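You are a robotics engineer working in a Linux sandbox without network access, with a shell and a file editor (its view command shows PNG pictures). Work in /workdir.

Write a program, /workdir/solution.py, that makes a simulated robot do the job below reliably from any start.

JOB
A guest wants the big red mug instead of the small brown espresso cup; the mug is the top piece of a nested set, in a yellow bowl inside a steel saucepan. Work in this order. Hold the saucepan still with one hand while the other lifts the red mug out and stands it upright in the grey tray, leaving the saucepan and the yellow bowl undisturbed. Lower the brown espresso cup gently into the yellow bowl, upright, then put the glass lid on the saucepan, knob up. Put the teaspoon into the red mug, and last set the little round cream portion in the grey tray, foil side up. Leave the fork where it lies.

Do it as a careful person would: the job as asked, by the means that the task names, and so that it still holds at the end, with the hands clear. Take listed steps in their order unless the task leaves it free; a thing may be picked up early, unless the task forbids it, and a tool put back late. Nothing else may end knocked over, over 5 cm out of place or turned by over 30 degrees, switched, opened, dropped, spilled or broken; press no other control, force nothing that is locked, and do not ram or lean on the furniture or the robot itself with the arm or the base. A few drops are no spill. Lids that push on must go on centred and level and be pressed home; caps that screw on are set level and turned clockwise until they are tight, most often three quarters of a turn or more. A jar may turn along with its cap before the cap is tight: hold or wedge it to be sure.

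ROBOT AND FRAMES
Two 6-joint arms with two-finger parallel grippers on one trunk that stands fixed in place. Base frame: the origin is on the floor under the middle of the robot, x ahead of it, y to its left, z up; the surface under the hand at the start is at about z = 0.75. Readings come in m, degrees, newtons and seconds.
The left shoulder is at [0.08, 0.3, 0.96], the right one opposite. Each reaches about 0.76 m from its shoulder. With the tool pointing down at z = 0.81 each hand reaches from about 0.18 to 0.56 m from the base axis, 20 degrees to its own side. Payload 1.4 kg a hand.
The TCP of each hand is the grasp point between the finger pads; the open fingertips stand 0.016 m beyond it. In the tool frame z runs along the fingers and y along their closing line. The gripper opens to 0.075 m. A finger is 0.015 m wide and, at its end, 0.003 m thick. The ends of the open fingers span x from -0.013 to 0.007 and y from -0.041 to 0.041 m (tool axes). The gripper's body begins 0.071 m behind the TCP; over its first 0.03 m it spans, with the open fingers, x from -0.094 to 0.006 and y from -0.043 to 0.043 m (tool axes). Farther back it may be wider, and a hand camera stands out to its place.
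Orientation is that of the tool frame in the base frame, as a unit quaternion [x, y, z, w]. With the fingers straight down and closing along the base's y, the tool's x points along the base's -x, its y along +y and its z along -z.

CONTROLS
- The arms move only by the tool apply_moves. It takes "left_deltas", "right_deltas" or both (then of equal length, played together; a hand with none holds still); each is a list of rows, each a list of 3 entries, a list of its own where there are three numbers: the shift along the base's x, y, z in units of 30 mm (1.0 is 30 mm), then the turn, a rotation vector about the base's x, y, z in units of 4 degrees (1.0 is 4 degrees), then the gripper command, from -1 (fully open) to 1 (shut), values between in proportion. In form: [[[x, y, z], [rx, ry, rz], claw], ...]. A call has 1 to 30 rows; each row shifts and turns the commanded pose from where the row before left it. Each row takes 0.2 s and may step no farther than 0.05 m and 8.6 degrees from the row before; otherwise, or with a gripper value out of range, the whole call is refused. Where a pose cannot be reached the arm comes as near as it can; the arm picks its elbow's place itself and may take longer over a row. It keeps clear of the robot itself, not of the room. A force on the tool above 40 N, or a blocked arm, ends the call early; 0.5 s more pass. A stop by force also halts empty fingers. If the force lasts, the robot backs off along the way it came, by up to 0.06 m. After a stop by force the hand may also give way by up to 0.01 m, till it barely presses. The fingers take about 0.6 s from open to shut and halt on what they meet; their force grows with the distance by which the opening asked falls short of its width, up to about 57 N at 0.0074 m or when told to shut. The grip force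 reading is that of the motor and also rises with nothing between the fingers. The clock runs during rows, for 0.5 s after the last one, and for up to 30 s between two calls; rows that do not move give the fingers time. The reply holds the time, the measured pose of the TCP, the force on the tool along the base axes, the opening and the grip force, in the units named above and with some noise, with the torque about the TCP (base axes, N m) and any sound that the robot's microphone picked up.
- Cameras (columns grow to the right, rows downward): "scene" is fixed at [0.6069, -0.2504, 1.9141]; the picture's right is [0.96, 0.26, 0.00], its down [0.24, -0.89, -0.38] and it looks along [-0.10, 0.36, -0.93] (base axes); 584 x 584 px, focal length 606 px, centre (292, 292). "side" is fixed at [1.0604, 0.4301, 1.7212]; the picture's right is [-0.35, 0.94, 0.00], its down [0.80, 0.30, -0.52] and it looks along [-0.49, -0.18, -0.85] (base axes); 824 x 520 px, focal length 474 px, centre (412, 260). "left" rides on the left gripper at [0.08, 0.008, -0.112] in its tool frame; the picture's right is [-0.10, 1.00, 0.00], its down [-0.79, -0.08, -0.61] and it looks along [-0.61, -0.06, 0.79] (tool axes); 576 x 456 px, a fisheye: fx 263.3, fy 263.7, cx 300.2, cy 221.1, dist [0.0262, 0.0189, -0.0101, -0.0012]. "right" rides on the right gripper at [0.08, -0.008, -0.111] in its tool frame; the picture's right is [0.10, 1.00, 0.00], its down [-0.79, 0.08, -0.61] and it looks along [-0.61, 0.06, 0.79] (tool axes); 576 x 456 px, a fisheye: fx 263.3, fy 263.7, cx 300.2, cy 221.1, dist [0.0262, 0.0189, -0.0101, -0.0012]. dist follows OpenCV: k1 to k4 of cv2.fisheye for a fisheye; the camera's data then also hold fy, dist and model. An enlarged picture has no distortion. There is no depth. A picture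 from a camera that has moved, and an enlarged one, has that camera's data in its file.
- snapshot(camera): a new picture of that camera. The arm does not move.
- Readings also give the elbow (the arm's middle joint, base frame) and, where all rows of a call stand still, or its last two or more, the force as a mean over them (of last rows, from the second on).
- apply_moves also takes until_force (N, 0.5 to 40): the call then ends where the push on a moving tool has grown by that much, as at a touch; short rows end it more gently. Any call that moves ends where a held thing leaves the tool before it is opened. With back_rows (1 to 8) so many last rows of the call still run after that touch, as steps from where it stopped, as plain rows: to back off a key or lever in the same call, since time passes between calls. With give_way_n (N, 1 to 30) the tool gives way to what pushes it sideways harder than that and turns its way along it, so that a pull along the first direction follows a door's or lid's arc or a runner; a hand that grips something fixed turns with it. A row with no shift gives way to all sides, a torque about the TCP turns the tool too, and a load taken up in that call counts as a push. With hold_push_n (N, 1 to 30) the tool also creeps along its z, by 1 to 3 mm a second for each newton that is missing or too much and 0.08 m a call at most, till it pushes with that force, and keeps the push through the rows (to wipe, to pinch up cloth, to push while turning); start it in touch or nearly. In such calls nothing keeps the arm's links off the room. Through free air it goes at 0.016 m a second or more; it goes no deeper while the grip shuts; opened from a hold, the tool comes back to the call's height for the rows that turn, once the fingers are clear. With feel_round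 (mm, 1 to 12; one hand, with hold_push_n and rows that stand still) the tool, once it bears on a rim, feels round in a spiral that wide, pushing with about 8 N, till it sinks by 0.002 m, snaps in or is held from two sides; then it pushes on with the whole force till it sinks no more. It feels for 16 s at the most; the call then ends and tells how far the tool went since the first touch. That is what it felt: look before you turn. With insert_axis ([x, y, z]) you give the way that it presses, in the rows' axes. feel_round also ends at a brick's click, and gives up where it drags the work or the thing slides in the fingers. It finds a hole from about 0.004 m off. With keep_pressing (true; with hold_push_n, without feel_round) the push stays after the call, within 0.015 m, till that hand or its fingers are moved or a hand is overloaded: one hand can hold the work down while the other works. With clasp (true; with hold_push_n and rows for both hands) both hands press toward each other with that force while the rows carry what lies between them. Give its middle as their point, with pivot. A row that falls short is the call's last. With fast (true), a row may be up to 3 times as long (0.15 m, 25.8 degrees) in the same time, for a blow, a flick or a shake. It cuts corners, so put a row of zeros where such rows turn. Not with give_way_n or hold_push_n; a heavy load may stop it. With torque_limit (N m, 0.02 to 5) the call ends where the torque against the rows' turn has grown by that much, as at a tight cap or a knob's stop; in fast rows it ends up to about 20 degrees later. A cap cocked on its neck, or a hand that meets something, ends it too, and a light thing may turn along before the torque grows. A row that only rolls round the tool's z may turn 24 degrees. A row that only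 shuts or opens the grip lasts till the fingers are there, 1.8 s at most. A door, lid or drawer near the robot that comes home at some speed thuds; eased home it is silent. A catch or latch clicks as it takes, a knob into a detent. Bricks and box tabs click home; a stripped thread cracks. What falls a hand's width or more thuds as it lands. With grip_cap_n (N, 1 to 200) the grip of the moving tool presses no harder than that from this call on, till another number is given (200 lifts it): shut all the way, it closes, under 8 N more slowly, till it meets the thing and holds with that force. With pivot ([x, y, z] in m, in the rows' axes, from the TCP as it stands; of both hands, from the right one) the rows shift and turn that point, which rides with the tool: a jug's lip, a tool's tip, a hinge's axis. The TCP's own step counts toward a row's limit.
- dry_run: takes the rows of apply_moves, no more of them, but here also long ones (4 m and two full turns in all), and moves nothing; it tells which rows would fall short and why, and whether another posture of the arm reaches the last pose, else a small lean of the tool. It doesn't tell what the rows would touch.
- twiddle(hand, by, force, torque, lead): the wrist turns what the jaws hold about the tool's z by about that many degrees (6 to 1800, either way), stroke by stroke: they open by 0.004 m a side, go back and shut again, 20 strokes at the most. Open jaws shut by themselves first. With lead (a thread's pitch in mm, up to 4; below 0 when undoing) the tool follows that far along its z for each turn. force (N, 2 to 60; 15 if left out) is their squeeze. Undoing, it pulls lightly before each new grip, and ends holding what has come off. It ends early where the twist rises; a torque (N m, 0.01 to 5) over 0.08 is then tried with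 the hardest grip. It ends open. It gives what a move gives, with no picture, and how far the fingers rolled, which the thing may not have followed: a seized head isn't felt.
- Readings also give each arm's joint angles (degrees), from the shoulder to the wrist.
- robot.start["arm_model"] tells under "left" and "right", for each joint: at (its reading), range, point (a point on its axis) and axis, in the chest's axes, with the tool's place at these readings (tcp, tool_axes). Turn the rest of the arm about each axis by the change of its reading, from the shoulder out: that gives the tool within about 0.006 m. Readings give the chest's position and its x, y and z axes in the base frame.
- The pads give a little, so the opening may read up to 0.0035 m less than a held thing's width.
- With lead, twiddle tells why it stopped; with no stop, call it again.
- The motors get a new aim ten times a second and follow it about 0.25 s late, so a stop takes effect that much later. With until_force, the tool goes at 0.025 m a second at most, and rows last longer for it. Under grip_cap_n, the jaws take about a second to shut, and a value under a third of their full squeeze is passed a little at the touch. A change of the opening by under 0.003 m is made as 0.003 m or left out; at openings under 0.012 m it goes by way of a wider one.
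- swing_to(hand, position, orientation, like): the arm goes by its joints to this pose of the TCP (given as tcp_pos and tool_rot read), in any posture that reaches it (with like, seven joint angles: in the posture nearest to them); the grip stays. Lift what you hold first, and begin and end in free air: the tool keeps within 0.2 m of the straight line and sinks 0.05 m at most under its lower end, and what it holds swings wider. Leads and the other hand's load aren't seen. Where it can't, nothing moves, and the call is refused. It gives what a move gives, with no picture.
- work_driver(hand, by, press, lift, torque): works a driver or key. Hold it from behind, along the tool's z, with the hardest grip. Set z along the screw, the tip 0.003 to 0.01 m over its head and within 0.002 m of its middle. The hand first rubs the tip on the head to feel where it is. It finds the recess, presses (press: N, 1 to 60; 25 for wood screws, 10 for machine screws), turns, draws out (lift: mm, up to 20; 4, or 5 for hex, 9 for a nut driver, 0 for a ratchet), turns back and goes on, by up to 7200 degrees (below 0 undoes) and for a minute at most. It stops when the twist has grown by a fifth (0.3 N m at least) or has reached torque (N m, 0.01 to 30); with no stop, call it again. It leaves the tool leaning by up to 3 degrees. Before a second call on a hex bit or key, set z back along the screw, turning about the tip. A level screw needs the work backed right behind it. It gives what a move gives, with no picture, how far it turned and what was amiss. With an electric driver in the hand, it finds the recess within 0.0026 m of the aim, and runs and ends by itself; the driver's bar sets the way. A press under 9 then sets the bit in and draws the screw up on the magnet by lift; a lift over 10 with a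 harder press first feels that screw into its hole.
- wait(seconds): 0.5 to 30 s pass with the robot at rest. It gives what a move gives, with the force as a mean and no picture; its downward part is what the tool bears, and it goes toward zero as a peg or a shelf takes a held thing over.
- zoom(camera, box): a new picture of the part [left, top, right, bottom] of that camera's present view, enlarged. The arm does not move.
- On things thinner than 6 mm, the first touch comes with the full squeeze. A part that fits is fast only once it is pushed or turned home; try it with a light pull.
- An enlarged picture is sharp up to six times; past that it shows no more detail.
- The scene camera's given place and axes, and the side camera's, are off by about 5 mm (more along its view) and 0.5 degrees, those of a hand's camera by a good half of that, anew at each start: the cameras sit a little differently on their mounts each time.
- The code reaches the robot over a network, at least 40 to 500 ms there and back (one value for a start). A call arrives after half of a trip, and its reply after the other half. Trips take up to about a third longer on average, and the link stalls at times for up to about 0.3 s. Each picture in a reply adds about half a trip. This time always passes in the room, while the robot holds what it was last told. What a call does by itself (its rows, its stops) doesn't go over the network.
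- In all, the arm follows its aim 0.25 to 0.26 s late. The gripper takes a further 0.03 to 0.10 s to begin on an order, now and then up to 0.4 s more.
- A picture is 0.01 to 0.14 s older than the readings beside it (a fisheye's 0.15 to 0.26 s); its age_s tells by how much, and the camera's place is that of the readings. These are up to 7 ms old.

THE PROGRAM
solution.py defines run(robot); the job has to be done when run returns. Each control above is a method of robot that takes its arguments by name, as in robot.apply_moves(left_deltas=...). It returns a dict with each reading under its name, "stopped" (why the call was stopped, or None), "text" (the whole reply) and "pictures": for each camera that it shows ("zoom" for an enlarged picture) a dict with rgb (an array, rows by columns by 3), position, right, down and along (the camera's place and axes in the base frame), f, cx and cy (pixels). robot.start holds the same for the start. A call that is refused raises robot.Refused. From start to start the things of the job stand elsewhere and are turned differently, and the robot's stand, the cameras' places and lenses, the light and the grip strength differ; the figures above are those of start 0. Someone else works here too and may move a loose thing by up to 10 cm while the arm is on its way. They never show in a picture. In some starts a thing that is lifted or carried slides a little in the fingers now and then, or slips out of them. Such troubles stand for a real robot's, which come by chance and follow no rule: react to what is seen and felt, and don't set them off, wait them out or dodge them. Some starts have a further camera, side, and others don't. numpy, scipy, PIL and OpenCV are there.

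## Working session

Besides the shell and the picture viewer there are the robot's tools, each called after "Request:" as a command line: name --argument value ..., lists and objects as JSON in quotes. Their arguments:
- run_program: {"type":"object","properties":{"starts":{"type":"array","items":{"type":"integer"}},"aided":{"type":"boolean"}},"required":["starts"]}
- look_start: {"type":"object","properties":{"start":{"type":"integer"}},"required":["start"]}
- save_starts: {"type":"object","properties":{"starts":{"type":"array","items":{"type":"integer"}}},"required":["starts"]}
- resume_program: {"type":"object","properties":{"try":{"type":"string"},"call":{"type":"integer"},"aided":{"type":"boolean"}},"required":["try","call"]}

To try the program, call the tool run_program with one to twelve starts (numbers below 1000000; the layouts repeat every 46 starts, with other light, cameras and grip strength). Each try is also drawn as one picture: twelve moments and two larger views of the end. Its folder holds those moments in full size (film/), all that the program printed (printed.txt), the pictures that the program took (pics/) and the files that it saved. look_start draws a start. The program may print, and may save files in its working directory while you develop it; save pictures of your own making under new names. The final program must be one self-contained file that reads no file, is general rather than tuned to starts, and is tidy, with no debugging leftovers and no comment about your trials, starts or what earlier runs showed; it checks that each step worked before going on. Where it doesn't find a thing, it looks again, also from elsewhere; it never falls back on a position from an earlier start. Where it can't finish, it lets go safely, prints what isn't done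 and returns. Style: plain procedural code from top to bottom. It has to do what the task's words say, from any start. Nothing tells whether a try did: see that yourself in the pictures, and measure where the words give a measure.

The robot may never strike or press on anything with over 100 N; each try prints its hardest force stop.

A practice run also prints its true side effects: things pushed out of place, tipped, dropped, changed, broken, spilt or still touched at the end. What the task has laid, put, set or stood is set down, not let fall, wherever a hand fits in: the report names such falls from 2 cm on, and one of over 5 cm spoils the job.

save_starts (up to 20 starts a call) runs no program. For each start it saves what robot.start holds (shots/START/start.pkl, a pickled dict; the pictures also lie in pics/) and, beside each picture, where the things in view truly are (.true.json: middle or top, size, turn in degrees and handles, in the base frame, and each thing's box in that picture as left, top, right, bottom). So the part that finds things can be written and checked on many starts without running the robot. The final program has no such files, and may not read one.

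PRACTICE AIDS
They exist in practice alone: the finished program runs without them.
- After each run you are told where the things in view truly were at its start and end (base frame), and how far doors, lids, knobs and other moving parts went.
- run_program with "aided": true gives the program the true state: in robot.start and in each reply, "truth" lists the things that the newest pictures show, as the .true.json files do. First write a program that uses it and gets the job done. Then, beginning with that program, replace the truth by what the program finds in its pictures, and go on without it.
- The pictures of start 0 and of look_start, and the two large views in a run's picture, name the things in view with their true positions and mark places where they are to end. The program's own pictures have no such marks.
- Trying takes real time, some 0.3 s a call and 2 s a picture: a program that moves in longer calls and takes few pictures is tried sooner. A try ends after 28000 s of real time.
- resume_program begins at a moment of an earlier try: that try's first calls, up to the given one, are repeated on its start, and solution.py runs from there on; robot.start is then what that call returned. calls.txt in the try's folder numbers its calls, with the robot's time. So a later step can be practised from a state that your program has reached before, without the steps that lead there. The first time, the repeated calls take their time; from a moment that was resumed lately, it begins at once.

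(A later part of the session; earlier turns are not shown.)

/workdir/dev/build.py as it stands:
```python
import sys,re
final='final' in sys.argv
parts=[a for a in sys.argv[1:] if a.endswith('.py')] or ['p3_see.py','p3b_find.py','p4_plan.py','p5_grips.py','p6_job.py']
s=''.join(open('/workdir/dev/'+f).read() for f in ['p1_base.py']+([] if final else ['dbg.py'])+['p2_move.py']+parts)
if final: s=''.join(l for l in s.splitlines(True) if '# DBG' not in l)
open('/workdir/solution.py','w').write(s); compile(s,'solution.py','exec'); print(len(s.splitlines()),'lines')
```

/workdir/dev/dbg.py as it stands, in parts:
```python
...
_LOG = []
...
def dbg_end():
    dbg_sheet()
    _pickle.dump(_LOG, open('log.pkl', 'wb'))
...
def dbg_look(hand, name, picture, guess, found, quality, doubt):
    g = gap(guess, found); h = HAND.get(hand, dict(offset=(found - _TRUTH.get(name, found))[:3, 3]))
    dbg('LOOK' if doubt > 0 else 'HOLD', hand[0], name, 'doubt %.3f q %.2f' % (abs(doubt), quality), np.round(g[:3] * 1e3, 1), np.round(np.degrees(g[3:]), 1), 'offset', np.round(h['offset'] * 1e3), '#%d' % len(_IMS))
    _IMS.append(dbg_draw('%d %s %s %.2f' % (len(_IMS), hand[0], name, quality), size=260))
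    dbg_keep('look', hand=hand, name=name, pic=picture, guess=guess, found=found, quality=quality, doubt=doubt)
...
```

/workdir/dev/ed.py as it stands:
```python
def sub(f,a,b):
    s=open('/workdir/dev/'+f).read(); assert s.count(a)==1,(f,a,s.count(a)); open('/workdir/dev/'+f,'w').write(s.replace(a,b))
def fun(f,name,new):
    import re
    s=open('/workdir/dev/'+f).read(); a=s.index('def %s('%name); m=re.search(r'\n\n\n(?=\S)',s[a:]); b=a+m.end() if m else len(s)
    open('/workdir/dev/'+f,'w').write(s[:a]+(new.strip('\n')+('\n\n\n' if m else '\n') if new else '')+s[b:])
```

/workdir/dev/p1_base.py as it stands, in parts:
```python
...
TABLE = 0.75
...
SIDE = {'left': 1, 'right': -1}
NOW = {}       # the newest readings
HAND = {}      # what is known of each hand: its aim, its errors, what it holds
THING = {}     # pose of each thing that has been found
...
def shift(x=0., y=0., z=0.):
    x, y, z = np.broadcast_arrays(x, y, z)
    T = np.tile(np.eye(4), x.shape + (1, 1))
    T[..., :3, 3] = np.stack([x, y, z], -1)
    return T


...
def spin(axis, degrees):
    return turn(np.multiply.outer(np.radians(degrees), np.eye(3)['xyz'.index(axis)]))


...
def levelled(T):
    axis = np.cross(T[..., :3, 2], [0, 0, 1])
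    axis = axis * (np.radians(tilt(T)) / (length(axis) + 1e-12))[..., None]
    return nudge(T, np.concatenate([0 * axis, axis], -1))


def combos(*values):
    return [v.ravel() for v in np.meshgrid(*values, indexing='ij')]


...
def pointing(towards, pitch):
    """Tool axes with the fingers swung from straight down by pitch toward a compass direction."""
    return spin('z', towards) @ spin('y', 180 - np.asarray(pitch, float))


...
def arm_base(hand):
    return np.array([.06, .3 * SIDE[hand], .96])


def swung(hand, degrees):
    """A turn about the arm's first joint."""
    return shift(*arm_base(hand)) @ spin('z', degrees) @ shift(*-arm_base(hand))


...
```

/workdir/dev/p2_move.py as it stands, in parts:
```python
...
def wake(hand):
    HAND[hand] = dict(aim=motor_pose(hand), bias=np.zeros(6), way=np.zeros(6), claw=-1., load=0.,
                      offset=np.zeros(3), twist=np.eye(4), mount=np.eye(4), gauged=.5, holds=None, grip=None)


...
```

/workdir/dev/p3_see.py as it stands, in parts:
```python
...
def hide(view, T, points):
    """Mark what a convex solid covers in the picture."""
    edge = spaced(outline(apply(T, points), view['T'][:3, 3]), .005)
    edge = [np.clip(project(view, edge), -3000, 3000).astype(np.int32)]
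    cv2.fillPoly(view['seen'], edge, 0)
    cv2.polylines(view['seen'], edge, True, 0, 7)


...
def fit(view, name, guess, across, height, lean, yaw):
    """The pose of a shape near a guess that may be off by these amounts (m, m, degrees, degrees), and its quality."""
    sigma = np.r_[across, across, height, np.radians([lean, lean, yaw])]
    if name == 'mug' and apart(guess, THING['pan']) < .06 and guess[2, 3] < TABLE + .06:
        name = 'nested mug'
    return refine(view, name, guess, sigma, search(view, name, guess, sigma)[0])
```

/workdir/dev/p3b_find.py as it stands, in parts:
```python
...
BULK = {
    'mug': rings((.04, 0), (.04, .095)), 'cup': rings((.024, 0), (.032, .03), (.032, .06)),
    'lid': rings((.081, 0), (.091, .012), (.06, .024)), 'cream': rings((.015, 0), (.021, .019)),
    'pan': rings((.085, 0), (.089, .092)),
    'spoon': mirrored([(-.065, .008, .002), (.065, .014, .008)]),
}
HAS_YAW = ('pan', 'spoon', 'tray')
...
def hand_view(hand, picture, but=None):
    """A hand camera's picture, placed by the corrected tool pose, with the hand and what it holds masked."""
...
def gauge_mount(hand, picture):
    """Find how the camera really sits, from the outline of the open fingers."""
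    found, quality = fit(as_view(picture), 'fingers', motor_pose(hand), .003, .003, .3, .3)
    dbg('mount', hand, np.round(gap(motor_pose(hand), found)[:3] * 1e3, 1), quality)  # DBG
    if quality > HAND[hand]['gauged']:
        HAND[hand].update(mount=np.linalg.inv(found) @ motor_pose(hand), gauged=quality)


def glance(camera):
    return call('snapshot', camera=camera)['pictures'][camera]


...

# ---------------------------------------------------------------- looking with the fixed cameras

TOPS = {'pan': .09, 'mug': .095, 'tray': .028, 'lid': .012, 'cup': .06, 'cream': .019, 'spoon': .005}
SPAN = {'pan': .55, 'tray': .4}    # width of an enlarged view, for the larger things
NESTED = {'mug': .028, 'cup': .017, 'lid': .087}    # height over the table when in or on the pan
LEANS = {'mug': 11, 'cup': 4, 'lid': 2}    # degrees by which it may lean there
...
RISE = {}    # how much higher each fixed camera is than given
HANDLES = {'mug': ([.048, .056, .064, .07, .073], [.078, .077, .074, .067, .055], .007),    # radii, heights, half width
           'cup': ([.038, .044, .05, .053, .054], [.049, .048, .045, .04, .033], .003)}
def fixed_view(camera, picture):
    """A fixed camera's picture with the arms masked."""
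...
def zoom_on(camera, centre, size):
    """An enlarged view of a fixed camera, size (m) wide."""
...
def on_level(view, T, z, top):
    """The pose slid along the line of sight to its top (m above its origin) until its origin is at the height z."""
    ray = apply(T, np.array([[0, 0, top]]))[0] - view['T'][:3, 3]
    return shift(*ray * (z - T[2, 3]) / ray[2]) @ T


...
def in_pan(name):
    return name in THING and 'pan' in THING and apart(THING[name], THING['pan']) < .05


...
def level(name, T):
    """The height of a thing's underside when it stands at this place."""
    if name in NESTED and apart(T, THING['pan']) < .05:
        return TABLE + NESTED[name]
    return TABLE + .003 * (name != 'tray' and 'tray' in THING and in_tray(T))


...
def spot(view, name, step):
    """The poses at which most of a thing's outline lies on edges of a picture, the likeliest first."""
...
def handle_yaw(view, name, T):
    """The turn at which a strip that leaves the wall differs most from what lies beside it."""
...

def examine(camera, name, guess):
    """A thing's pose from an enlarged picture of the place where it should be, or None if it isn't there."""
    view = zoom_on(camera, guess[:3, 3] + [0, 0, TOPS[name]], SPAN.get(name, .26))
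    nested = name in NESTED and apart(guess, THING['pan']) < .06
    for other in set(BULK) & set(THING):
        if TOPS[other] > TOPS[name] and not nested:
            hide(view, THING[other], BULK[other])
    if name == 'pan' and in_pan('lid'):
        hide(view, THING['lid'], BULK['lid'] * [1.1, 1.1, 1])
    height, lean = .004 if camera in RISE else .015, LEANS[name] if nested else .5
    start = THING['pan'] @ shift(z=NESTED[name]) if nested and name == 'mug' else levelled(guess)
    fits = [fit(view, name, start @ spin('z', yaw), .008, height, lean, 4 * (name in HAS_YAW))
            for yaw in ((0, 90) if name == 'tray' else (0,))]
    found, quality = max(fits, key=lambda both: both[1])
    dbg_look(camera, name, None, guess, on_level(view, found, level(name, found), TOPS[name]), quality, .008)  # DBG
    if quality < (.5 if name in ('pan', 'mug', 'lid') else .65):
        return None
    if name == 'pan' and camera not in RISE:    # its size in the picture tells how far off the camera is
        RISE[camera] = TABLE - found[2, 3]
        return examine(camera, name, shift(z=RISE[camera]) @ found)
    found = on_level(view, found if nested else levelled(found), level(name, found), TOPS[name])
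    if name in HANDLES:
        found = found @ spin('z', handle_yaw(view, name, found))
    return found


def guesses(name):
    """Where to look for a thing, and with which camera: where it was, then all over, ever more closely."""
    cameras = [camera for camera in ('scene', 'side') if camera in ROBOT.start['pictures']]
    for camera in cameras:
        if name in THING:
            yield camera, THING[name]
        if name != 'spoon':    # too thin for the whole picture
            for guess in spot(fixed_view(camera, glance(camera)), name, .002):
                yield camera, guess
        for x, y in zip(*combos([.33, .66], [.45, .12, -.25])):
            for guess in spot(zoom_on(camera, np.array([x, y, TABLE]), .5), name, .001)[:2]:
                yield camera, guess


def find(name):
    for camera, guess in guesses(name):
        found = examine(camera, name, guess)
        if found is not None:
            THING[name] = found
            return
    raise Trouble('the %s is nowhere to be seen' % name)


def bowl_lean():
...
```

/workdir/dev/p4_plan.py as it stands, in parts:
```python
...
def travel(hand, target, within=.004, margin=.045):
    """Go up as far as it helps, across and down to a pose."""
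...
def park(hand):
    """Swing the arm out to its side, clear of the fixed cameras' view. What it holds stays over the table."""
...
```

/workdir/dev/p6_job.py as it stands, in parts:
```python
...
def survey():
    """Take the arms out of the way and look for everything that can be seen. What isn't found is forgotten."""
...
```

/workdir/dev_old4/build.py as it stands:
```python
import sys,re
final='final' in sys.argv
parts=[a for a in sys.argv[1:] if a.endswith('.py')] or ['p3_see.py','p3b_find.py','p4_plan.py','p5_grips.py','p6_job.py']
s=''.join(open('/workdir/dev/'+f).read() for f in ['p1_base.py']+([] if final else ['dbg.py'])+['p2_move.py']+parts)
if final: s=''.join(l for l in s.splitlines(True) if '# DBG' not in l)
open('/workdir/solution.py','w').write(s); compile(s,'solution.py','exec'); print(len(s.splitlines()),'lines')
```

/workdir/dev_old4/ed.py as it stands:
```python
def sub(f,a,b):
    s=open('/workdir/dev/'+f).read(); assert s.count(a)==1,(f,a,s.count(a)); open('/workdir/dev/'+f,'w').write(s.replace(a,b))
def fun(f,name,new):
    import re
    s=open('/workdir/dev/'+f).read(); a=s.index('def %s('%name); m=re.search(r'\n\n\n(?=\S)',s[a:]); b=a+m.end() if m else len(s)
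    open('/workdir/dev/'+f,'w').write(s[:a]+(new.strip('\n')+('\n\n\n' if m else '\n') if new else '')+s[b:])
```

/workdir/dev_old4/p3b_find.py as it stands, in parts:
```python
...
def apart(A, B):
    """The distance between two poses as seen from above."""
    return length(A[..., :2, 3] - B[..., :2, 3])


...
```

```bash
cd /workdir; cat > /tmp/e4.py <<'EOF'
exec(open('/workdir/dev/ed.py').read())
fun('p3b_find.py','examine','''
def examine(camera, name, guess):
    """A thing's pose from a close look at the place where it should be, or None if it isn't there."""
    if camera in SIDE:
        view = hand_view(camera, glance(camera))
    else:
        view = zoom_on(camera, guess[:3, 3] + [0, 0, TOPS[name]], SPAN.get(name, .26))
    nested = name in NESTED and apart(guess, THING['pan']) < .06
    for other in set(BULK) & set(THING):
        if TOPS[other] > TOPS[name] and not nested:
            hide(view, THING[other], BULK[other])
    if name == 'pan' and in_pan('lid'):
        hide(view, THING['lid'], BULK['lid'] * [1.1, 1.1, 1])
    height, lean = .004 if camera in RISE else .015, LEANS[name] if nested else 3 if camera in SIDE else .5
    start = THING['pan'] @ shift(z=NESTED[name]) if nested and name == 'mug' else levelled(guess)
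    fits = [fit(view, name, start @ spin('z', yaw), .008, height, lean, 4 * (name in HAS_YAW))
            for yaw in ((0, 90) if name == 'tray' else (0,))]
    found, quality = max(fits, key=lambda both: both[1])
    dbg_look(camera.upper(), name, None, guess, on_level(view, found, level(name, found), TOPS[name]), quality, .008)  # DBG
    if quality < (.5 if name in ('pan', 'mug', 'lid') else .65):
        return None
    if name == 'pan' and camera not in (*RISE, *SIDE):    # its size in the picture tells how far off the camera is
        RISE[camera] = TABLE - found[2, 3]
        return examine(camera, name, shift(z=RISE[camera]) @ found)
    found = on_level(view, found if nested else levelled(found), level(name, found), TOPS[name])
    if name in HANDLES:
        found = found @ spin('z', handle_yaw(view, name, found))
    return found
''')
fun('p3b_find.py','guesses','''
def guesses(name):
    """Which camera to use and where to look: where the thing was, then all over, and last from the hands."""
    for camera in [camera for camera in ('scene', 'side') if camera in ROBOT.start['pictures']]:
        if name in THING:
            yield camera, THING[name]
        if name != 'spoon':    # too thin for the whole picture
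            for guess in spot(fixed_view(camera, glance(camera)), name, .002):
                yield camera, guess
        for x, y in zip(*combos([.33, .66], [.45, .12, -.25])):
            for guess in spot(zoom_on(camera, np.array([x, y, TABLE]), .5), name, .001)[:2]:
                yield camera, guess
    for hand in [hand for hand in SIDE if not HAND[hand]['holds']]:
        for swing, out, pitch in ((15, .27, 0), (15, .42, 20), (-30, .42, 20), (-30, .27, 0)):
            place = shift(*arm_base(hand) + [out, 0, 0]) @ pointing(0, pitch)
            travel(hand, swung(hand, swing * SIDE[hand]) @ place, within=.03)
            for guess in spot(hand_view(hand, glance(hand)), name, .0015):
                yield hand, guess
        park(hand)
''')
sub('p3b_find.py','''            THING[name] = found
            return
''','''            THING[name] = found
            if camera in SIDE:
                park(camera)
            return
''')
sub('p3b_find.py', 'looking with the fixed cameras', 'finding things')
EOF
python3 /tmp/e4.py; cat > dev/x_peer.py <<'EOF'


def run(robot):
    global ROBOT
    ROBOT = robot
    NOW.update(robot.start)
    for hand in SIDE:
        wake(hand)
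        gauge_mount(hand, robot.start['pictures'][hand])
    survey()
    known = dict(THING)
    for hand in SIDE:
        for swing, out, pitch in ((15, .27, 0), (15, .42, 20), (-30, .42, 20), (-30, .27, 0)):
            place = shift(*arm_base(hand) + [out, 0, 0]) @ pointing(0, pitch)
            travel(hand, swung(hand, swing * SIDE[hand]) @ place, within=.03)
            picture = glance(hand)
            o = ''
            for name in ('mug', 'lid', 'cup', 'cream', 'spoon', 'tray'):
                THING.pop(name)
                for guess in spot(hand_view(hand, picture), name, .0015):
                    found = examine(hand, name, guess)
                    if found is not None:
                        o += ' %s e%.0f q%.2f' % (name, apart(found, known[name]) * 1e3, _LOG[-1]['quality'])
                        break
                THING[name] = known[name]
            print(hand, swing, out, o)
        park(hand)
    dbg_end()
EOF
python3 dev/build.py p3_see.py p3b_find.py p4_plan.py p5_grips.py p6_job.py x_peer.py; sed -n 1,40p dev/show.py
```

```text
1532 lines
import sys,re,glob
lvl=1 if '-v' in sys.argv else 0
for d in [a for a in sys.argv[1:] if a[0]!='-']:
    print('##',d.split('/')[-1]); out=[]; last=None
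    try: L=open(d+'/dbg.txt').read().split('\n')
    except: print('no dbg'); continue
    for l in L:
        m=re.match(r'\[(\d+) (\d+)s\] +(.*)',l)
        if not m: continue
        k,t,b=m.groups(); b=re.sub(r' +',' ',b.replace('np.float64','')).replace('[ ','[').replace(' ]',']').replace('0.','.',0)
        w=b.split()[0]
        if w in('drive','mount','travel'): continue
        if w=='jaws':
            x=b.split()
            if float(x[2])!=0 or not lvl: continue
            b='jaws %s'%x[3]
        if w in('LOOK','HOLD'):
            x=b.split(); doubt=float(x[4]); q=float(x[6]); v=[float(u) for u in re.findall(r'-?\d+\.\d*',b.split('q')[1].split('offset')[0])[1:]]
            big=max(abs(u) for u in v[:3]); rot=max(abs(u) for u in v[3:])
            odd=q<.55 or (x[1]!='s' and big>doubt*1400+1) or (x[1]=='s' and big>6) or (w=='HOLD' and rot>6)
            if not(odd or (lvl and x[1]!='s')): continue
            b='%s %s %s d%d q%.2f %s/%s %s'%(w[0],x[1],x[2],doubt*1e3,q,','.join('%.0f'%u for u in v[:3]),','.join('%.0f'%u for u in v[3:]),x[-1])
        if w in('grip','put'):
            v=float(b.split('value ')[1].split()[0])
            if v>.3 and not lvl: continue
        if w=='choose' and not lvl and max(float(u) for u in re.findall(r'\((-?\d+\.\d+)\)',b))>.45: continue
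        if w=='touched' and not lvl and abs(float(b.split()[2]))<7: continue
        if w=='=====': out.append('\n=%s[%s %ss]'%(b.split()[1],k,t)); continue
        if w=='!!': b='!![%s] '%k+b[3:].split(';')[0].split('(the read')[0].replace('stopped in ','').replace('the force on the tool passed its limit at','force')[:140]
        if w=='TROUBLE' and 'stopped' in b: continue
        if w=='TROUBLE': b='TROUBLE[%s] '%k+b[8:]
        if not lvl and (b.startswith('L ') and ' d14 ' in b and q>.55): continue
        key=b[:9] if b.startswith('L s') else b.split(']')[-1][:25] if b.startswith('!!') else None
        if key and key==last: out.append('+'); continue
        last=key; b=b.replace('truth |','').replace('tilts ','').replace('believed','vs').replace("None ['",'').replace(' out of reach, approached as far as the arm can','').replace('the ','')
        out.append(re.sub(r'(?<![\d.])0\.','.',b)[:230]+';')
    print(' '.join(out).replace(' +','+'), 'END',t)
```

Request:
run_program --starts '[6,7]' --aided true

```text
start 6: the program ran to its end; ended at 269 s after 138 calls; force stops 0; side effects: none; picture: runs/025_start6/film.png
truly, at the start (base frame, m): saucepan middle [0.467, 0.13, 0.799], turned 180.0 degrees; red mug middle [0.526, 0.13, 0.823], turned -180.0 degrees; spoon tray middle [0.456, -0.189, 0.764], turned -5.0 degrees; yellow bowl middle [0.544, 0.13, 0.785], turned -180.0 degrees; espresso cup middle [0.529, 0.393, 0.78], turned 23.0 degrees; saucepan lid middle [0.785, 0.337, 0.779], turned -10.0 degrees; teaspoon middle [0.351, 0.434, 0.755], turned -23.0 degrees; cream portion middle [0.251, 0.085, 0.759], turned -76.0 degrees; fork middle [0.75, -0.15, 0.756], turned -180.0 degrees
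truly, at the end (base frame, m): saucepan middle [0.467, 0.13, 0.799], turned 180.0 degrees; red mug middle [0.526, 0.13, 0.823], turned -180.0 degrees; spoon tray middle [0.456, -0.189, 0.764], turned -5.0 degrees; yellow bowl middle [0.544, 0.13, 0.785], turned -180.0 degrees; espresso cup middle [0.529, 0.393, 0.78], turned 23.0 degrees; saucepan lid middle [0.785, 0.337, 0.779], turned -10.0 degrees; teaspoon middle [0.351, 0.434, 0.755], turned -23.0 degrees; cream portion middle [0.251, 0.085, 0.759], turned -76.0 degrees
left 15 0.27  mug e74 q0.53 cup e18 q0.88 cream e7 q0.94 spoon e384 q0.78
left 15 0.42  mug e4 q0.89 lid e19 q0.75 cream e785 q0.65
left -30 0.42  mug e29 q0.89 lid e49 q0.80 cup e642 q0.66 cream e573 q0.74
left -30 0.27  lid e39 q0.74 cup e29 q0.90 cream e18 q0.92 spoon e29 q0.91
right 15 0.27  tray e14 q0.85
right 15 0.42  spoon e718 q0.70 tray e14 q0.69
right -30 0.42  mug e848 q0.53 lid e39 q0.77 cup e46 q0.97 cream e7 q0.98 spoon e626 q0.71 tray e1 q0.75
right -30 0.27  cup e294 q0.69 cream e5 q1.00 tray e3 q0.86

start 7: the program ran to its end; ended at 228 s after 132 calls; force stops 0; side effects: none; picture: runs/025_start7/film.png
truly, at the start (base frame, m): saucepan middle [0.467, 0.13, 0.799], turned 180.0 degrees; red mug middle [0.526, 0.13, 0.823], turned -180.0 degrees; spoon tray middle [0.401, -0.267, 0.764], turned 77.0 degrees; yellow bowl middle [0.544, 0.13, 0.785], turned -180.0 degrees; espresso cup middle [0.528, 0.362, 0.78], turned -8.0 degrees; saucepan lid middle [0.789, 0.391, 0.779], turned -168.0 degrees; teaspoon middle [0.375, 0.385, 0.755], turned 77.0 degrees; cream portion middle [0.316, -0.053, 0.759], turned 150.0 degrees; fork middle [0.75, -0.15, 0.756], turned -180.0 degrees
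truly, at the end (base frame, m): saucepan middle [0.467, 0.13, 0.799], turned 180.0 degrees; red mug middle [0.526, 0.13, 0.823], turned -180.0 degrees; spoon tray middle [0.401, -0.267, 0.764], turned 77.0 degrees; yellow bowl middle [0.544, 0.13, 0.785], turned -180.0 degrees; espresso cup middle [0.528, 0.362, 0.78], turned -8.0 degrees; saucepan lid middle [0.789, 0.391, 0.779], turned -168.0 degrees; teaspoon middle [0.375, 0.385, 0.755], turned 77.0 degrees; cream portion middle [0.316, -0.053, 0.759], turned 150.0 degrees
left 15 0.27  mug e85 q0.56 cup e15 q0.88 cream e233 q0.69 spoon e3 q0.82 tray e532 q0.82
left 15 0.42  mug e100 q0.55 lid e425 q0.68 cup e13 q0.70 spoon e541 q0.68
left -30 0.42  mug e11 q0.89 lid e37 q0.79 cup e825 q0.85 cream e35 q0.93 tray e57 q0.71
left -30 0.27  lid e29 q0.83 cup e17 q0.88 spoon e23 q0.90
right 15 0.27  cream e38 q0.90 spoon e746 q0.69 tray e23 q0.97
right 15 0.42  spoon e673 q0.75 tray e20 q0.93
right -30 0.42  mug e32 q0.90 lid e75 q0.83 cup e44 q0.98 cream e15 q0.96 spoon e125 q0.85
right -30 0.27  cup e402 q0.73 cream e14 q0.97 spoon e748 q0.66 tray e13 q0.88
```

```bash
cd /workdir; cat > /tmp/e5.py <<'EOF'
exec(open('/workdir/dev/ed.py').read())
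sub('p3b_find.py',"else .65):\n","else .65) + .22 * (camera in SIDE):\n")
EOF
python3 /tmp/e5.py; python3 dev/build.py
```

```text
1504 lines
```

Request:
run_program --starts '[52,53,9,11,12,13,14,15,16,18,21,71]' --aided true

```text
start 52: the program ran to its end; ended at 548 s after 295 calls; force stops 0; side effects: none; picture: runs/026_start52/film.png
truly, at the start (base frame, m): saucepan middle [0.467, 0.13, 0.799], turned 180.0 degrees; red mug middle [0.526, 0.13, 0.823], turned -180.0 degrees; spoon tray middle [0.456, -0.189, 0.764], turned -5.0 degrees; yellow bowl middle [0.544, 0.13, 0.785], turned -180.0 degrees; espresso cup middle [0.529, 0.393, 0.78], turned 23.0 degrees; saucepan lid middle [0.785, 0.337, 0.779], turned -10.0 degrees; teaspoon middle [0.351, 0.434, 0.755], turned -23.0 degrees; cream portion middle [0.251, 0.085, 0.759], turned -76.0 degrees; fork middle [0.75, -0.15, 0.756], turned -180.0 degrees
truly, at the end (base frame, m): saucepan middle [0.468, 0.127, 0.799], turned -180.0 degrees; red mug middle [0.469, -0.151, 0.802], turned 133.0 degrees; spoon tray middle [0.456, -0.189, 0.764], turned -5.0 degrees; yellow bowl middle [0.559, 0.13, 0.785], turned -167.0 degrees; espresso cup middle [0.56, 0.155, 0.794], turned 31.0 degrees; saucepan lid middle [0.551, 0.127, 0.865], turned -41.0 degrees; teaspoon middle [0.49, -0.175, 0.818], turned 124.0 degrees; cream portion middle [0.431, -0.224, 0.763], turned -126.0 degrees
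Trouble: the left hand does not see the cup where it was

start 53: the program ran to its end; ended at 509 s after 275 calls; force stops 0; side effects: none; picture: runs/026_start53/film.png
truly, at the start (base frame, m): saucepan middle [0.467, 0.13, 0.799], turned 180.0 degrees; red mug middle [0.526, 0.13, 0.823], turned -180.0 degrees; spoon tray middle [0.401, -0.267, 0.764], turned 77.0 degrees; yellow bowl middle [0.544, 0.13, 0.785], turned -180.0 degrees; espresso cup middle [0.528, 0.362, 0.78], turned -8.0 degrees; saucepan lid middle [0.789, 0.391, 0.779], turned -168.0 degrees; teaspoon middle [0.375, 0.385, 0.755], turned 77.0 degrees; cream portion middle [0.316, -0.053, 0.759], turned 150.0 degrees; fork middle [0.75, -0.15, 0.756], turned -180.0 degrees
truly, at the end (base frame, m): saucepan middle [0.467, 0.131, 0.799], turned 179.0 degrees; red mug middle [0.406, -0.233, 0.802], turned 126.0 degrees; spoon tray middle [0.401, -0.268, 0.764], turned 77.0 degrees; yellow bowl middle [0.548, 0.133, 0.784], turned -169.0 degrees; espresso cup middle [0.545, 0.157, 0.793], turned 48.0 degrees; saucepan lid middle [0.55, 0.129, 0.865], turned 154.0 degrees; teaspoon middle [0.434, -0.262, 0.819], turned 143.0 degrees; cream portion middle [0.323, -0.317, 0.763], turned 123.0 degrees

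start 9: the program ran to its end; ended at 619 s after 307 calls; force stops 0; side effects: none; picture: runs/026_start9/film.png
truly, at the start (base frame, m): saucepan middle [0.467, 0.13, 0.799], turned 180.0 degrees; red mug middle [0.526, 0.13, 0.823], turned -180.0 degrees; spoon tray middle [0.433, -0.294, 0.764], turned -88.0 degrees; yellow bowl middle [0.544, 0.13, 0.785], turned -180.0 degrees; espresso cup middle [0.466, 0.373, 0.78], turned -5.0 degrees; saucepan lid middle [0.729, 0.356, 0.779], turned 87.0 degrees; teaspoon middle [0.287, 0.376, 0.755], turned -82.0 degrees; cream portion middle [0.318, -0.078, 0.759], turned -165.0 degrees; fork middle [0.75, -0.15, 0.756], turned -180.0 degrees
truly, at the end (base frame, m): saucepan middle [0.467, 0.13, 0.799], turned 180.0 degrees; red mug middle [0.426, -0.261, 0.802], turned 140.0 degrees; spoon tray middle [0.433, -0.294, 0.764], turned -88.0 degrees; yellow bowl middle [0.55, 0.134, 0.784], turned 171.0 degrees; espresso cup middle [0.55, 0.164, 0.792], turned 48.0 degrees; saucepan lid middle [0.551, 0.129, 0.866], turned 48.0 degrees; teaspoon middle [0.451, -0.285, 0.818], turned 115.0 degrees; cream portion middle [0.369, -0.355, 0.763], turned 106.0 degrees
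Trouble: stopped in row 6 (left hand): the held thing left the tool; the commanded pose is now the measured one

start 11: the program ran to its end; ended at 524 s after 299 calls; force stops 0; side effects: none; picture: runs/026_start11/film.png
truly, at the start (base frame, m): saucepan middle [0.467, 0.13, 0.799], turned 180.0 degrees; red mug middle [0.526, 0.13, 0.823], turned -180.0 degrees; spoon tray middle [0.516, -0.3, 0.764], turned -175.0 degrees; yellow bowl middle [0.544, 0.13, 0.785], turned -180.0 degrees; espresso cup middle [0.386, 0.433, 0.78], turned -168.0 degrees; saucepan lid middle [0.783, 0.362, 0.779], turned 158.0 degrees; teaspoon middle [0.313, 0.322, 0.755], turned 148.0 degrees; cream portion middle [0.258, -0.036, 0.759], turned 116.0 degrees; fork middle [0.75, -0.15, 0.756], turned -180.0 degrees
truly, at the end (base frame, m): saucepan middle [0.466, 0.131, 0.799], turned 179.0 degrees; red mug middle [0.5, -0.283, 0.802], turned 114.0 degrees; spoon tray middle [0.517, -0.3, 0.764], turned -175.0 degrees; yellow bowl middle [0.548, 0.133, 0.784], turned -166.0 degrees; espresso cup middle [0.526, 0.158, 0.791], turned 134.0 degrees; saucepan lid middle [0.55, 0.129, 0.866], turned 128.0 degrees; teaspoon middle [0.507, -0.323, 0.821], turned 94.0 degrees; cream portion middle [0.554, -0.367, 0.763], turned -33.0 degrees
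Trouble: the right hand does not see the cream where it was

start 12: the program ran to its end; ended at 307 s after 152 calls; force stops 0; side effects: red mug was let fall 4 cm into its place; picture: runs/026_start12/film.png
truly, at the start (base frame, m): saucepan middle [0.417, 0.18, 0.799], turned 180.0 degrees; red mug middle [0.476, 0.18, 0.823], turned -180.0 degrees; spoon tray middle [0.445, -0.169, 0.764], turned 84.0 degrees; yellow bowl middle [0.494, 0.18, 0.785], turned -180.0 degrees; espresso cup middle [0.485, 0.408, 0.78], turned -79.0 degrees; saucepan lid middle [0.675, 0.42, 0.779], turned -65.0 degrees; teaspoon middle [0.233, 0.465, 0.755], turned -14.0 degrees; cream portion middle [0.366, 0.023, 0.759], turned -2.0 degrees; fork middle [0.7, -0.1, 0.756], turned -180.0 degrees
truly, at the end (base frame, m): saucepan middle [0.417, 0.181, 0.799], turned 179.0 degrees; red mug middle [0.511, 0.188, 0.82], turned 168.0 degrees; spoon tray middle [0.445, -0.169, 0.764], turned 84.0 degrees; yellow bowl middle [0.503, 0.176, 0.784], turned -165.0 degrees; espresso cup middle [0.485, 0.408, 0.78], turned -79.0 degrees; saucepan lid middle [0.675, 0.42, 0.779], turned -65.0 degrees; teaspoon middle [0.233, 0.465, 0.755], turned -14.0 degrees; cream portion middle [0.366, 0.023, 0.759], turned -2.0 degrees
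Trouble: stopped in row 9 (right hand): the held thing left the tool; the commanded pose is now the measured one
Trouble: the right hand does not see the mug where it was
Trouble: the right hand does not see the mug where it was
Trouble: the right hand does not see the mug where it was
Not done: stand the red mug in the tray
Not done: lower the espresso cup into the yellow bowl
Not done: put the lid on the saucepan
Not done: put the teaspoon into the mug
Not done: set the cream portion in the tray

start 13: the program ran to its end; ended at 485 s after 272 calls; force stops 0; side effects: none; picture: runs/026_start13/film.png
truly, at the start (base frame, m): saucepan middle [0.467, 0.13, 0.799], turned 180.0 degrees; red mug middle [0.526, 0.13, 0.823], turned -180.0 degrees; spoon tray middle [0.467, -0.116, 0.764], turned -16.0 degrees; yellow bowl middle [0.544, 0.13, 0.785], turned -180.0 degrees; espresso cup middle [0.405, 0.406, 0.78], turned 98.0 degrees; saucepan lid middle [0.678, 0.355, 0.779], turned 95.0 degrees; teaspoon middle [0.308, 0.333, 0.755], turned -65.0 degrees; cream portion middle [0.27, -0.053, 0.759], turned -144.0 degrees; fork middle [0.75, -0.15, 0.756], turned -180.0 degrees
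truly, at the end (base frame, m): saucepan middle [0.467, 0.131, 0.799], turned 180.0 degrees; red mug middle [0.455, -0.097, 0.802], turned -169.0 degrees; spoon tray middle [0.467, -0.116, 0.764], turned -16.0 degrees; yellow bowl middle [0.547, 0.136, 0.785], turned -172.0 degrees; espresso cup middle [0.533, 0.149, 0.795], turned 141.0 degrees; saucepan lid middle [0.551, 0.13, 0.865], turned 76.0 degrees; teaspoon middle [0.482, -0.104, 0.818], turned 137.0 degrees; cream portion middle [0.448, -0.193, 0.763], turned -162.0 degrees

start 14: the program ran to its end; ended at 593 s after 285 calls; force stops 0; side effects: none; picture: runs/026_start14/film.png
truly, at the start (base frame, m): saucepan middle [0.467, 0.13, 0.799], turned 180.0 degrees; red mug middle [0.526, 0.13, 0.823], turned -180.0 degrees; spoon tray middle [0.473, -0.266, 0.764], turned -78.0 degrees; yellow bowl middle [0.544, 0.13, 0.785], turned -180.0 degrees; espresso cup middle [0.564, 0.435, 0.78], turned -176.0 degrees; saucepan lid middle [0.767, 0.275, 0.779], turned -19.0 degrees; teaspoon middle [0.292, 0.303, 0.755], turned -71.0 degrees; cream portion middle [0.334, -0.067, 0.759], turned -31.0 degrees; fork middle [0.75, -0.15, 0.756], turned -180.0 degrees
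truly, at the end (base frame, m): saucepan middle [0.467, 0.131, 0.799], turned 180.0 degrees; red mug middle [0.46, -0.237, 0.802], turned 150.0 degrees; spoon tray middle [0.473, -0.266, 0.764], turned -78.0 degrees; yellow bowl middle [0.553, 0.134, 0.784], turned -168.0 degrees; espresso cup middle [0.547, 0.162, 0.792], turned 113.0 degrees; saucepan lid middle [0.55, 0.13, 0.866], turned -39.0 degrees; teaspoon middle [0.488, -0.262, 0.819], turned 117.0 degrees; cream portion middle [0.42, -0.337, 0.763], turned -81.0 degrees
Trouble: the left hand does not see the spoon where it was

start 15: the program ran to its end; ended at 464 s after 265 calls; force stops 0; side effects: none; picture: runs/026_start15/film.png
truly, at the start (base frame, m): saucepan middle [0.467, 0.13, 0.799], turned 180.0 degrees; red mug middle [0.526, 0.13, 0.823], turned -180.0 degrees; spoon tray middle [0.48, -0.235, 0.764], turned -12.0 degrees; yellow bowl middle [0.544, 0.13, 0.785], turned -180.0 degrees; espresso cup middle [0.455, 0.363, 0.78], turned 7.0 degrees; saucepan lid middle [0.773, 0.313, 0.779], turned -23.0 degrees; teaspoon middle [0.333, 0.396, 0.755], turned -66.0 degrees; cream portion middle [0.283, -0.105, 0.759], turned 21.0 degrees; fork middle [0.75, -0.15, 0.756], turned -180.0 degrees
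truly, at the end (base frame, m): saucepan middle [0.472, 0.127, 0.799], turned -180.0 degrees; red mug middle [0.499, -0.199, 0.802], turned 125.0 degrees; spoon tray middle [0.48, -0.235, 0.764], turned -12.0 degrees; yellow bowl middle [0.56, 0.13, 0.784], turned -167.0 degrees; espresso cup middle [0.563, 0.161, 0.793], turned 39.0 degrees; saucepan lid middle [0.555, 0.127, 0.865], turned -53.0 degrees; teaspoon middle [0.52, -0.222, 0.817], turned 134.0 degrees; cream portion middle [0.444, -0.272, 0.763], turned -3.0 degrees

start 16: the program ran to its end; ended at 497 s after 284 calls; force stops 0; side effects: none; picture: runs/026_start16/film.png
truly, at the start (base frame, m): saucepan middle [0.467, 0.13, 0.799], turned 180.0 degrees; red mug middle [0.526, 0.13, 0.823], turned -180.0 degrees; spoon tray middle [0.494, -0.268, 0.764], turned 79.0 degrees; yellow bowl middle [0.544, 0.13, 0.785], turned -180.0 degrees; espresso cup middle [0.567, 0.287, 0.78], turned -111.0 degrees; saucepan lid middle [0.774, 0.332, 0.779], turned 27.0 degrees; teaspoon middle [0.395, 0.312, 0.755], turned -151.0 degrees; cream portion middle [0.244, 0.119, 0.759], turned -140.0 degrees; fork middle [0.75, -0.15, 0.756], turned -180.0 degrees
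truly, at the end (base frame, m): saucepan middle [0.47, 0.132, 0.799], turned 179.0 degrees; red mug middle [0.494, -0.236, 0.802], turned 127.0 degrees; spoon tray middle [0.494, -0.268, 0.764], turned 78.0 degrees; yellow bowl middle [0.552, 0.134, 0.784], turned -166.0 degrees; espresso cup middle [0.533, 0.156, 0.791], turned 136.0 degrees; saucepan lid middle [0.551, 0.13, 0.866], turned -3.0 degrees; teaspoon middle [0.515, -0.272, 0.821], turned 145.0 degrees; cream portion middle [0.426, -0.283, 0.763], turned 97.0 degrees

start 18: the program ran to its end; ended at 681 s after 376 calls; force stops 0; side effects: none; picture: runs/026_start18/film.png
truly, at the start (base frame, m): saucepan middle [0.517, 0.18, 0.799], turned 180.0 degrees; red mug middle [0.576, 0.18, 0.823], turned -180.0 degrees; spoon tray middle [0.536, -0.125, 0.764], turned 160.0 degrees; yellow bowl middle [0.594, 0.18, 0.785], turned -180.0 degrees; espresso cup middle [0.545, 0.436, 0.78], turned -124.0 degrees; saucepan lid middle [0.74, 0.412, 0.779], turned 158.0 degrees; teaspoon middle [0.314, 0.499, 0.755], turned -55.0 degrees; cream portion middle [0.316, -0.06, 0.759], turned 144.0 degrees; fork middle [0.8, -0.1, 0.756], turned -180.0 degrees
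truly, at the end (base frame, m): saucepan middle [0.516, 0.18, 0.799], turned 180.0 degrees; red mug middle [0.55, -0.117, 0.802], turned 178.0 degrees; spoon tray middle [0.536, -0.125, 0.764], turned 160.0 degrees; yellow bowl middle [0.598, 0.185, 0.784], turned -170.0 degrees; espresso cup middle [0.581, 0.204, 0.791], turned 138.0 degrees; saucepan lid middle [0.6, 0.18, 0.866], turned 128.0 degrees; teaspoon middle [0.578, -0.128, 0.817], turned 135.0 degrees; cream portion middle [0.482, -0.189, 0.763], turned 152.0 degrees
Trouble: the right hand does not see the mug where it was
Trouble: the left hand does not see the cup where it was

start 21: the program ran to its end; ended at 203 s after 132 calls; force stops 0; side effects: none; picture: runs/026_start21/film.png
truly, at the start (base frame, m): saucepan middle [0.467, 0.13, 0.799], turned 180.0 degrees; red mug middle [0.526, 0.13, 0.823], turned -180.0 degrees; spoon tray middle [0.483, -0.297, 0.764], turned 80.0 degrees; yellow bowl middle [0.544, 0.13, 0.785], turned -180.0 degrees; espresso cup middle [0.543, 0.423, 0.78], turned -175.0 degrees; saucepan lid middle [0.761, 0.375, 0.779], turned 153.0 degrees; teaspoon middle [0.334, 0.381, 0.755], turned -104.0 degrees; cream portion middle [0.291, -0.102, 0.759], turned -146.0 degrees; fork middle [0.75, -0.15, 0.756], turned -180.0 degrees
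truly, at the end (base frame, m): saucepan middle [0.467, 0.132, 0.799], turned 180.0 degrees; red mug middle [0.483, -0.266, 0.802], turned 131.0 degrees; spoon tray middle [0.483, -0.297, 0.764], turned 81.0 degrees; yellow bowl middle [0.555, 0.136, 0.784], turned -166.0 degrees; espresso cup middle [0.543, 0.423, 0.78], turned -175.0 degrees; saucepan lid middle [0.761, 0.375, 0.779], turned 153.0 degrees; teaspoon middle [0.334, 0.381, 0.755], turned -104.0 degrees; cream portion middle [0.291, -0.102, 0.759], turned -146.0 degrees
Trouble: the bowl is not to be seen in the pan
Trouble: the bowl is not to be seen in the pan
Trouble: the bowl is not to be seen in the pan
Trouble: the bowl is not to be seen in the pan
Not done: lower the espresso cup into the yellow bowl
Not done: put the lid on the saucepan
Not done: put the teaspoon into the mug
Not done: set the cream portion in the tray

start 71: the program ran to its end; ended at 645 s after 352 calls; force stops 0; side effects: none; picture: runs/026_start71/film.png
truly, at the start (base frame, m): saucepan middle [0.467, 0.13, 0.799], turned 180.0 degrees; red mug middle [0.526, 0.13, 0.823], turned -180.0 degrees; spoon tray middle [0.458, -0.26, 0.764], turned 110.0 degrees; yellow bowl middle [0.544, 0.13, 0.785], turned -180.0 degrees; espresso cup middle [0.475, 0.43, 0.78], turned -53.0 degrees; saucepan lid middle [0.818, 0.35, 0.779], turned -11.0 degrees; teaspoon middle [0.315, 0.349, 0.755], turned 168.0 degrees; cream portion middle [0.413, -0.006, 0.759], turned 170.0 degrees; fork middle [0.75, -0.15, 0.756], turned -180.0 degrees
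truly, at the end (base frame, m): saucepan middle [0.466, 0.13, 0.799], turned -180.0 degrees; red mug middle [0.454, -0.246, 0.802], turned 141.0 degrees; spoon tray middle [0.458, -0.26, 0.764], turned 110.0 degrees; yellow bowl middle [0.547, 0.134, 0.784], turned -174.0 degrees; espresso cup middle [0.524, 0.157, 0.791], turned 163.0 degrees; saucepan lid middle [0.551, 0.13, 0.866], turned -38.0 degrees; teaspoon middle [0.483, -0.273, 0.819], turned 121.0 degrees; cream portion middle [0.4, -0.284, 0.763], turned 158.0 degrees
Trouble: the right hand does not get where it is sent
Trouble: the mug has moved
```

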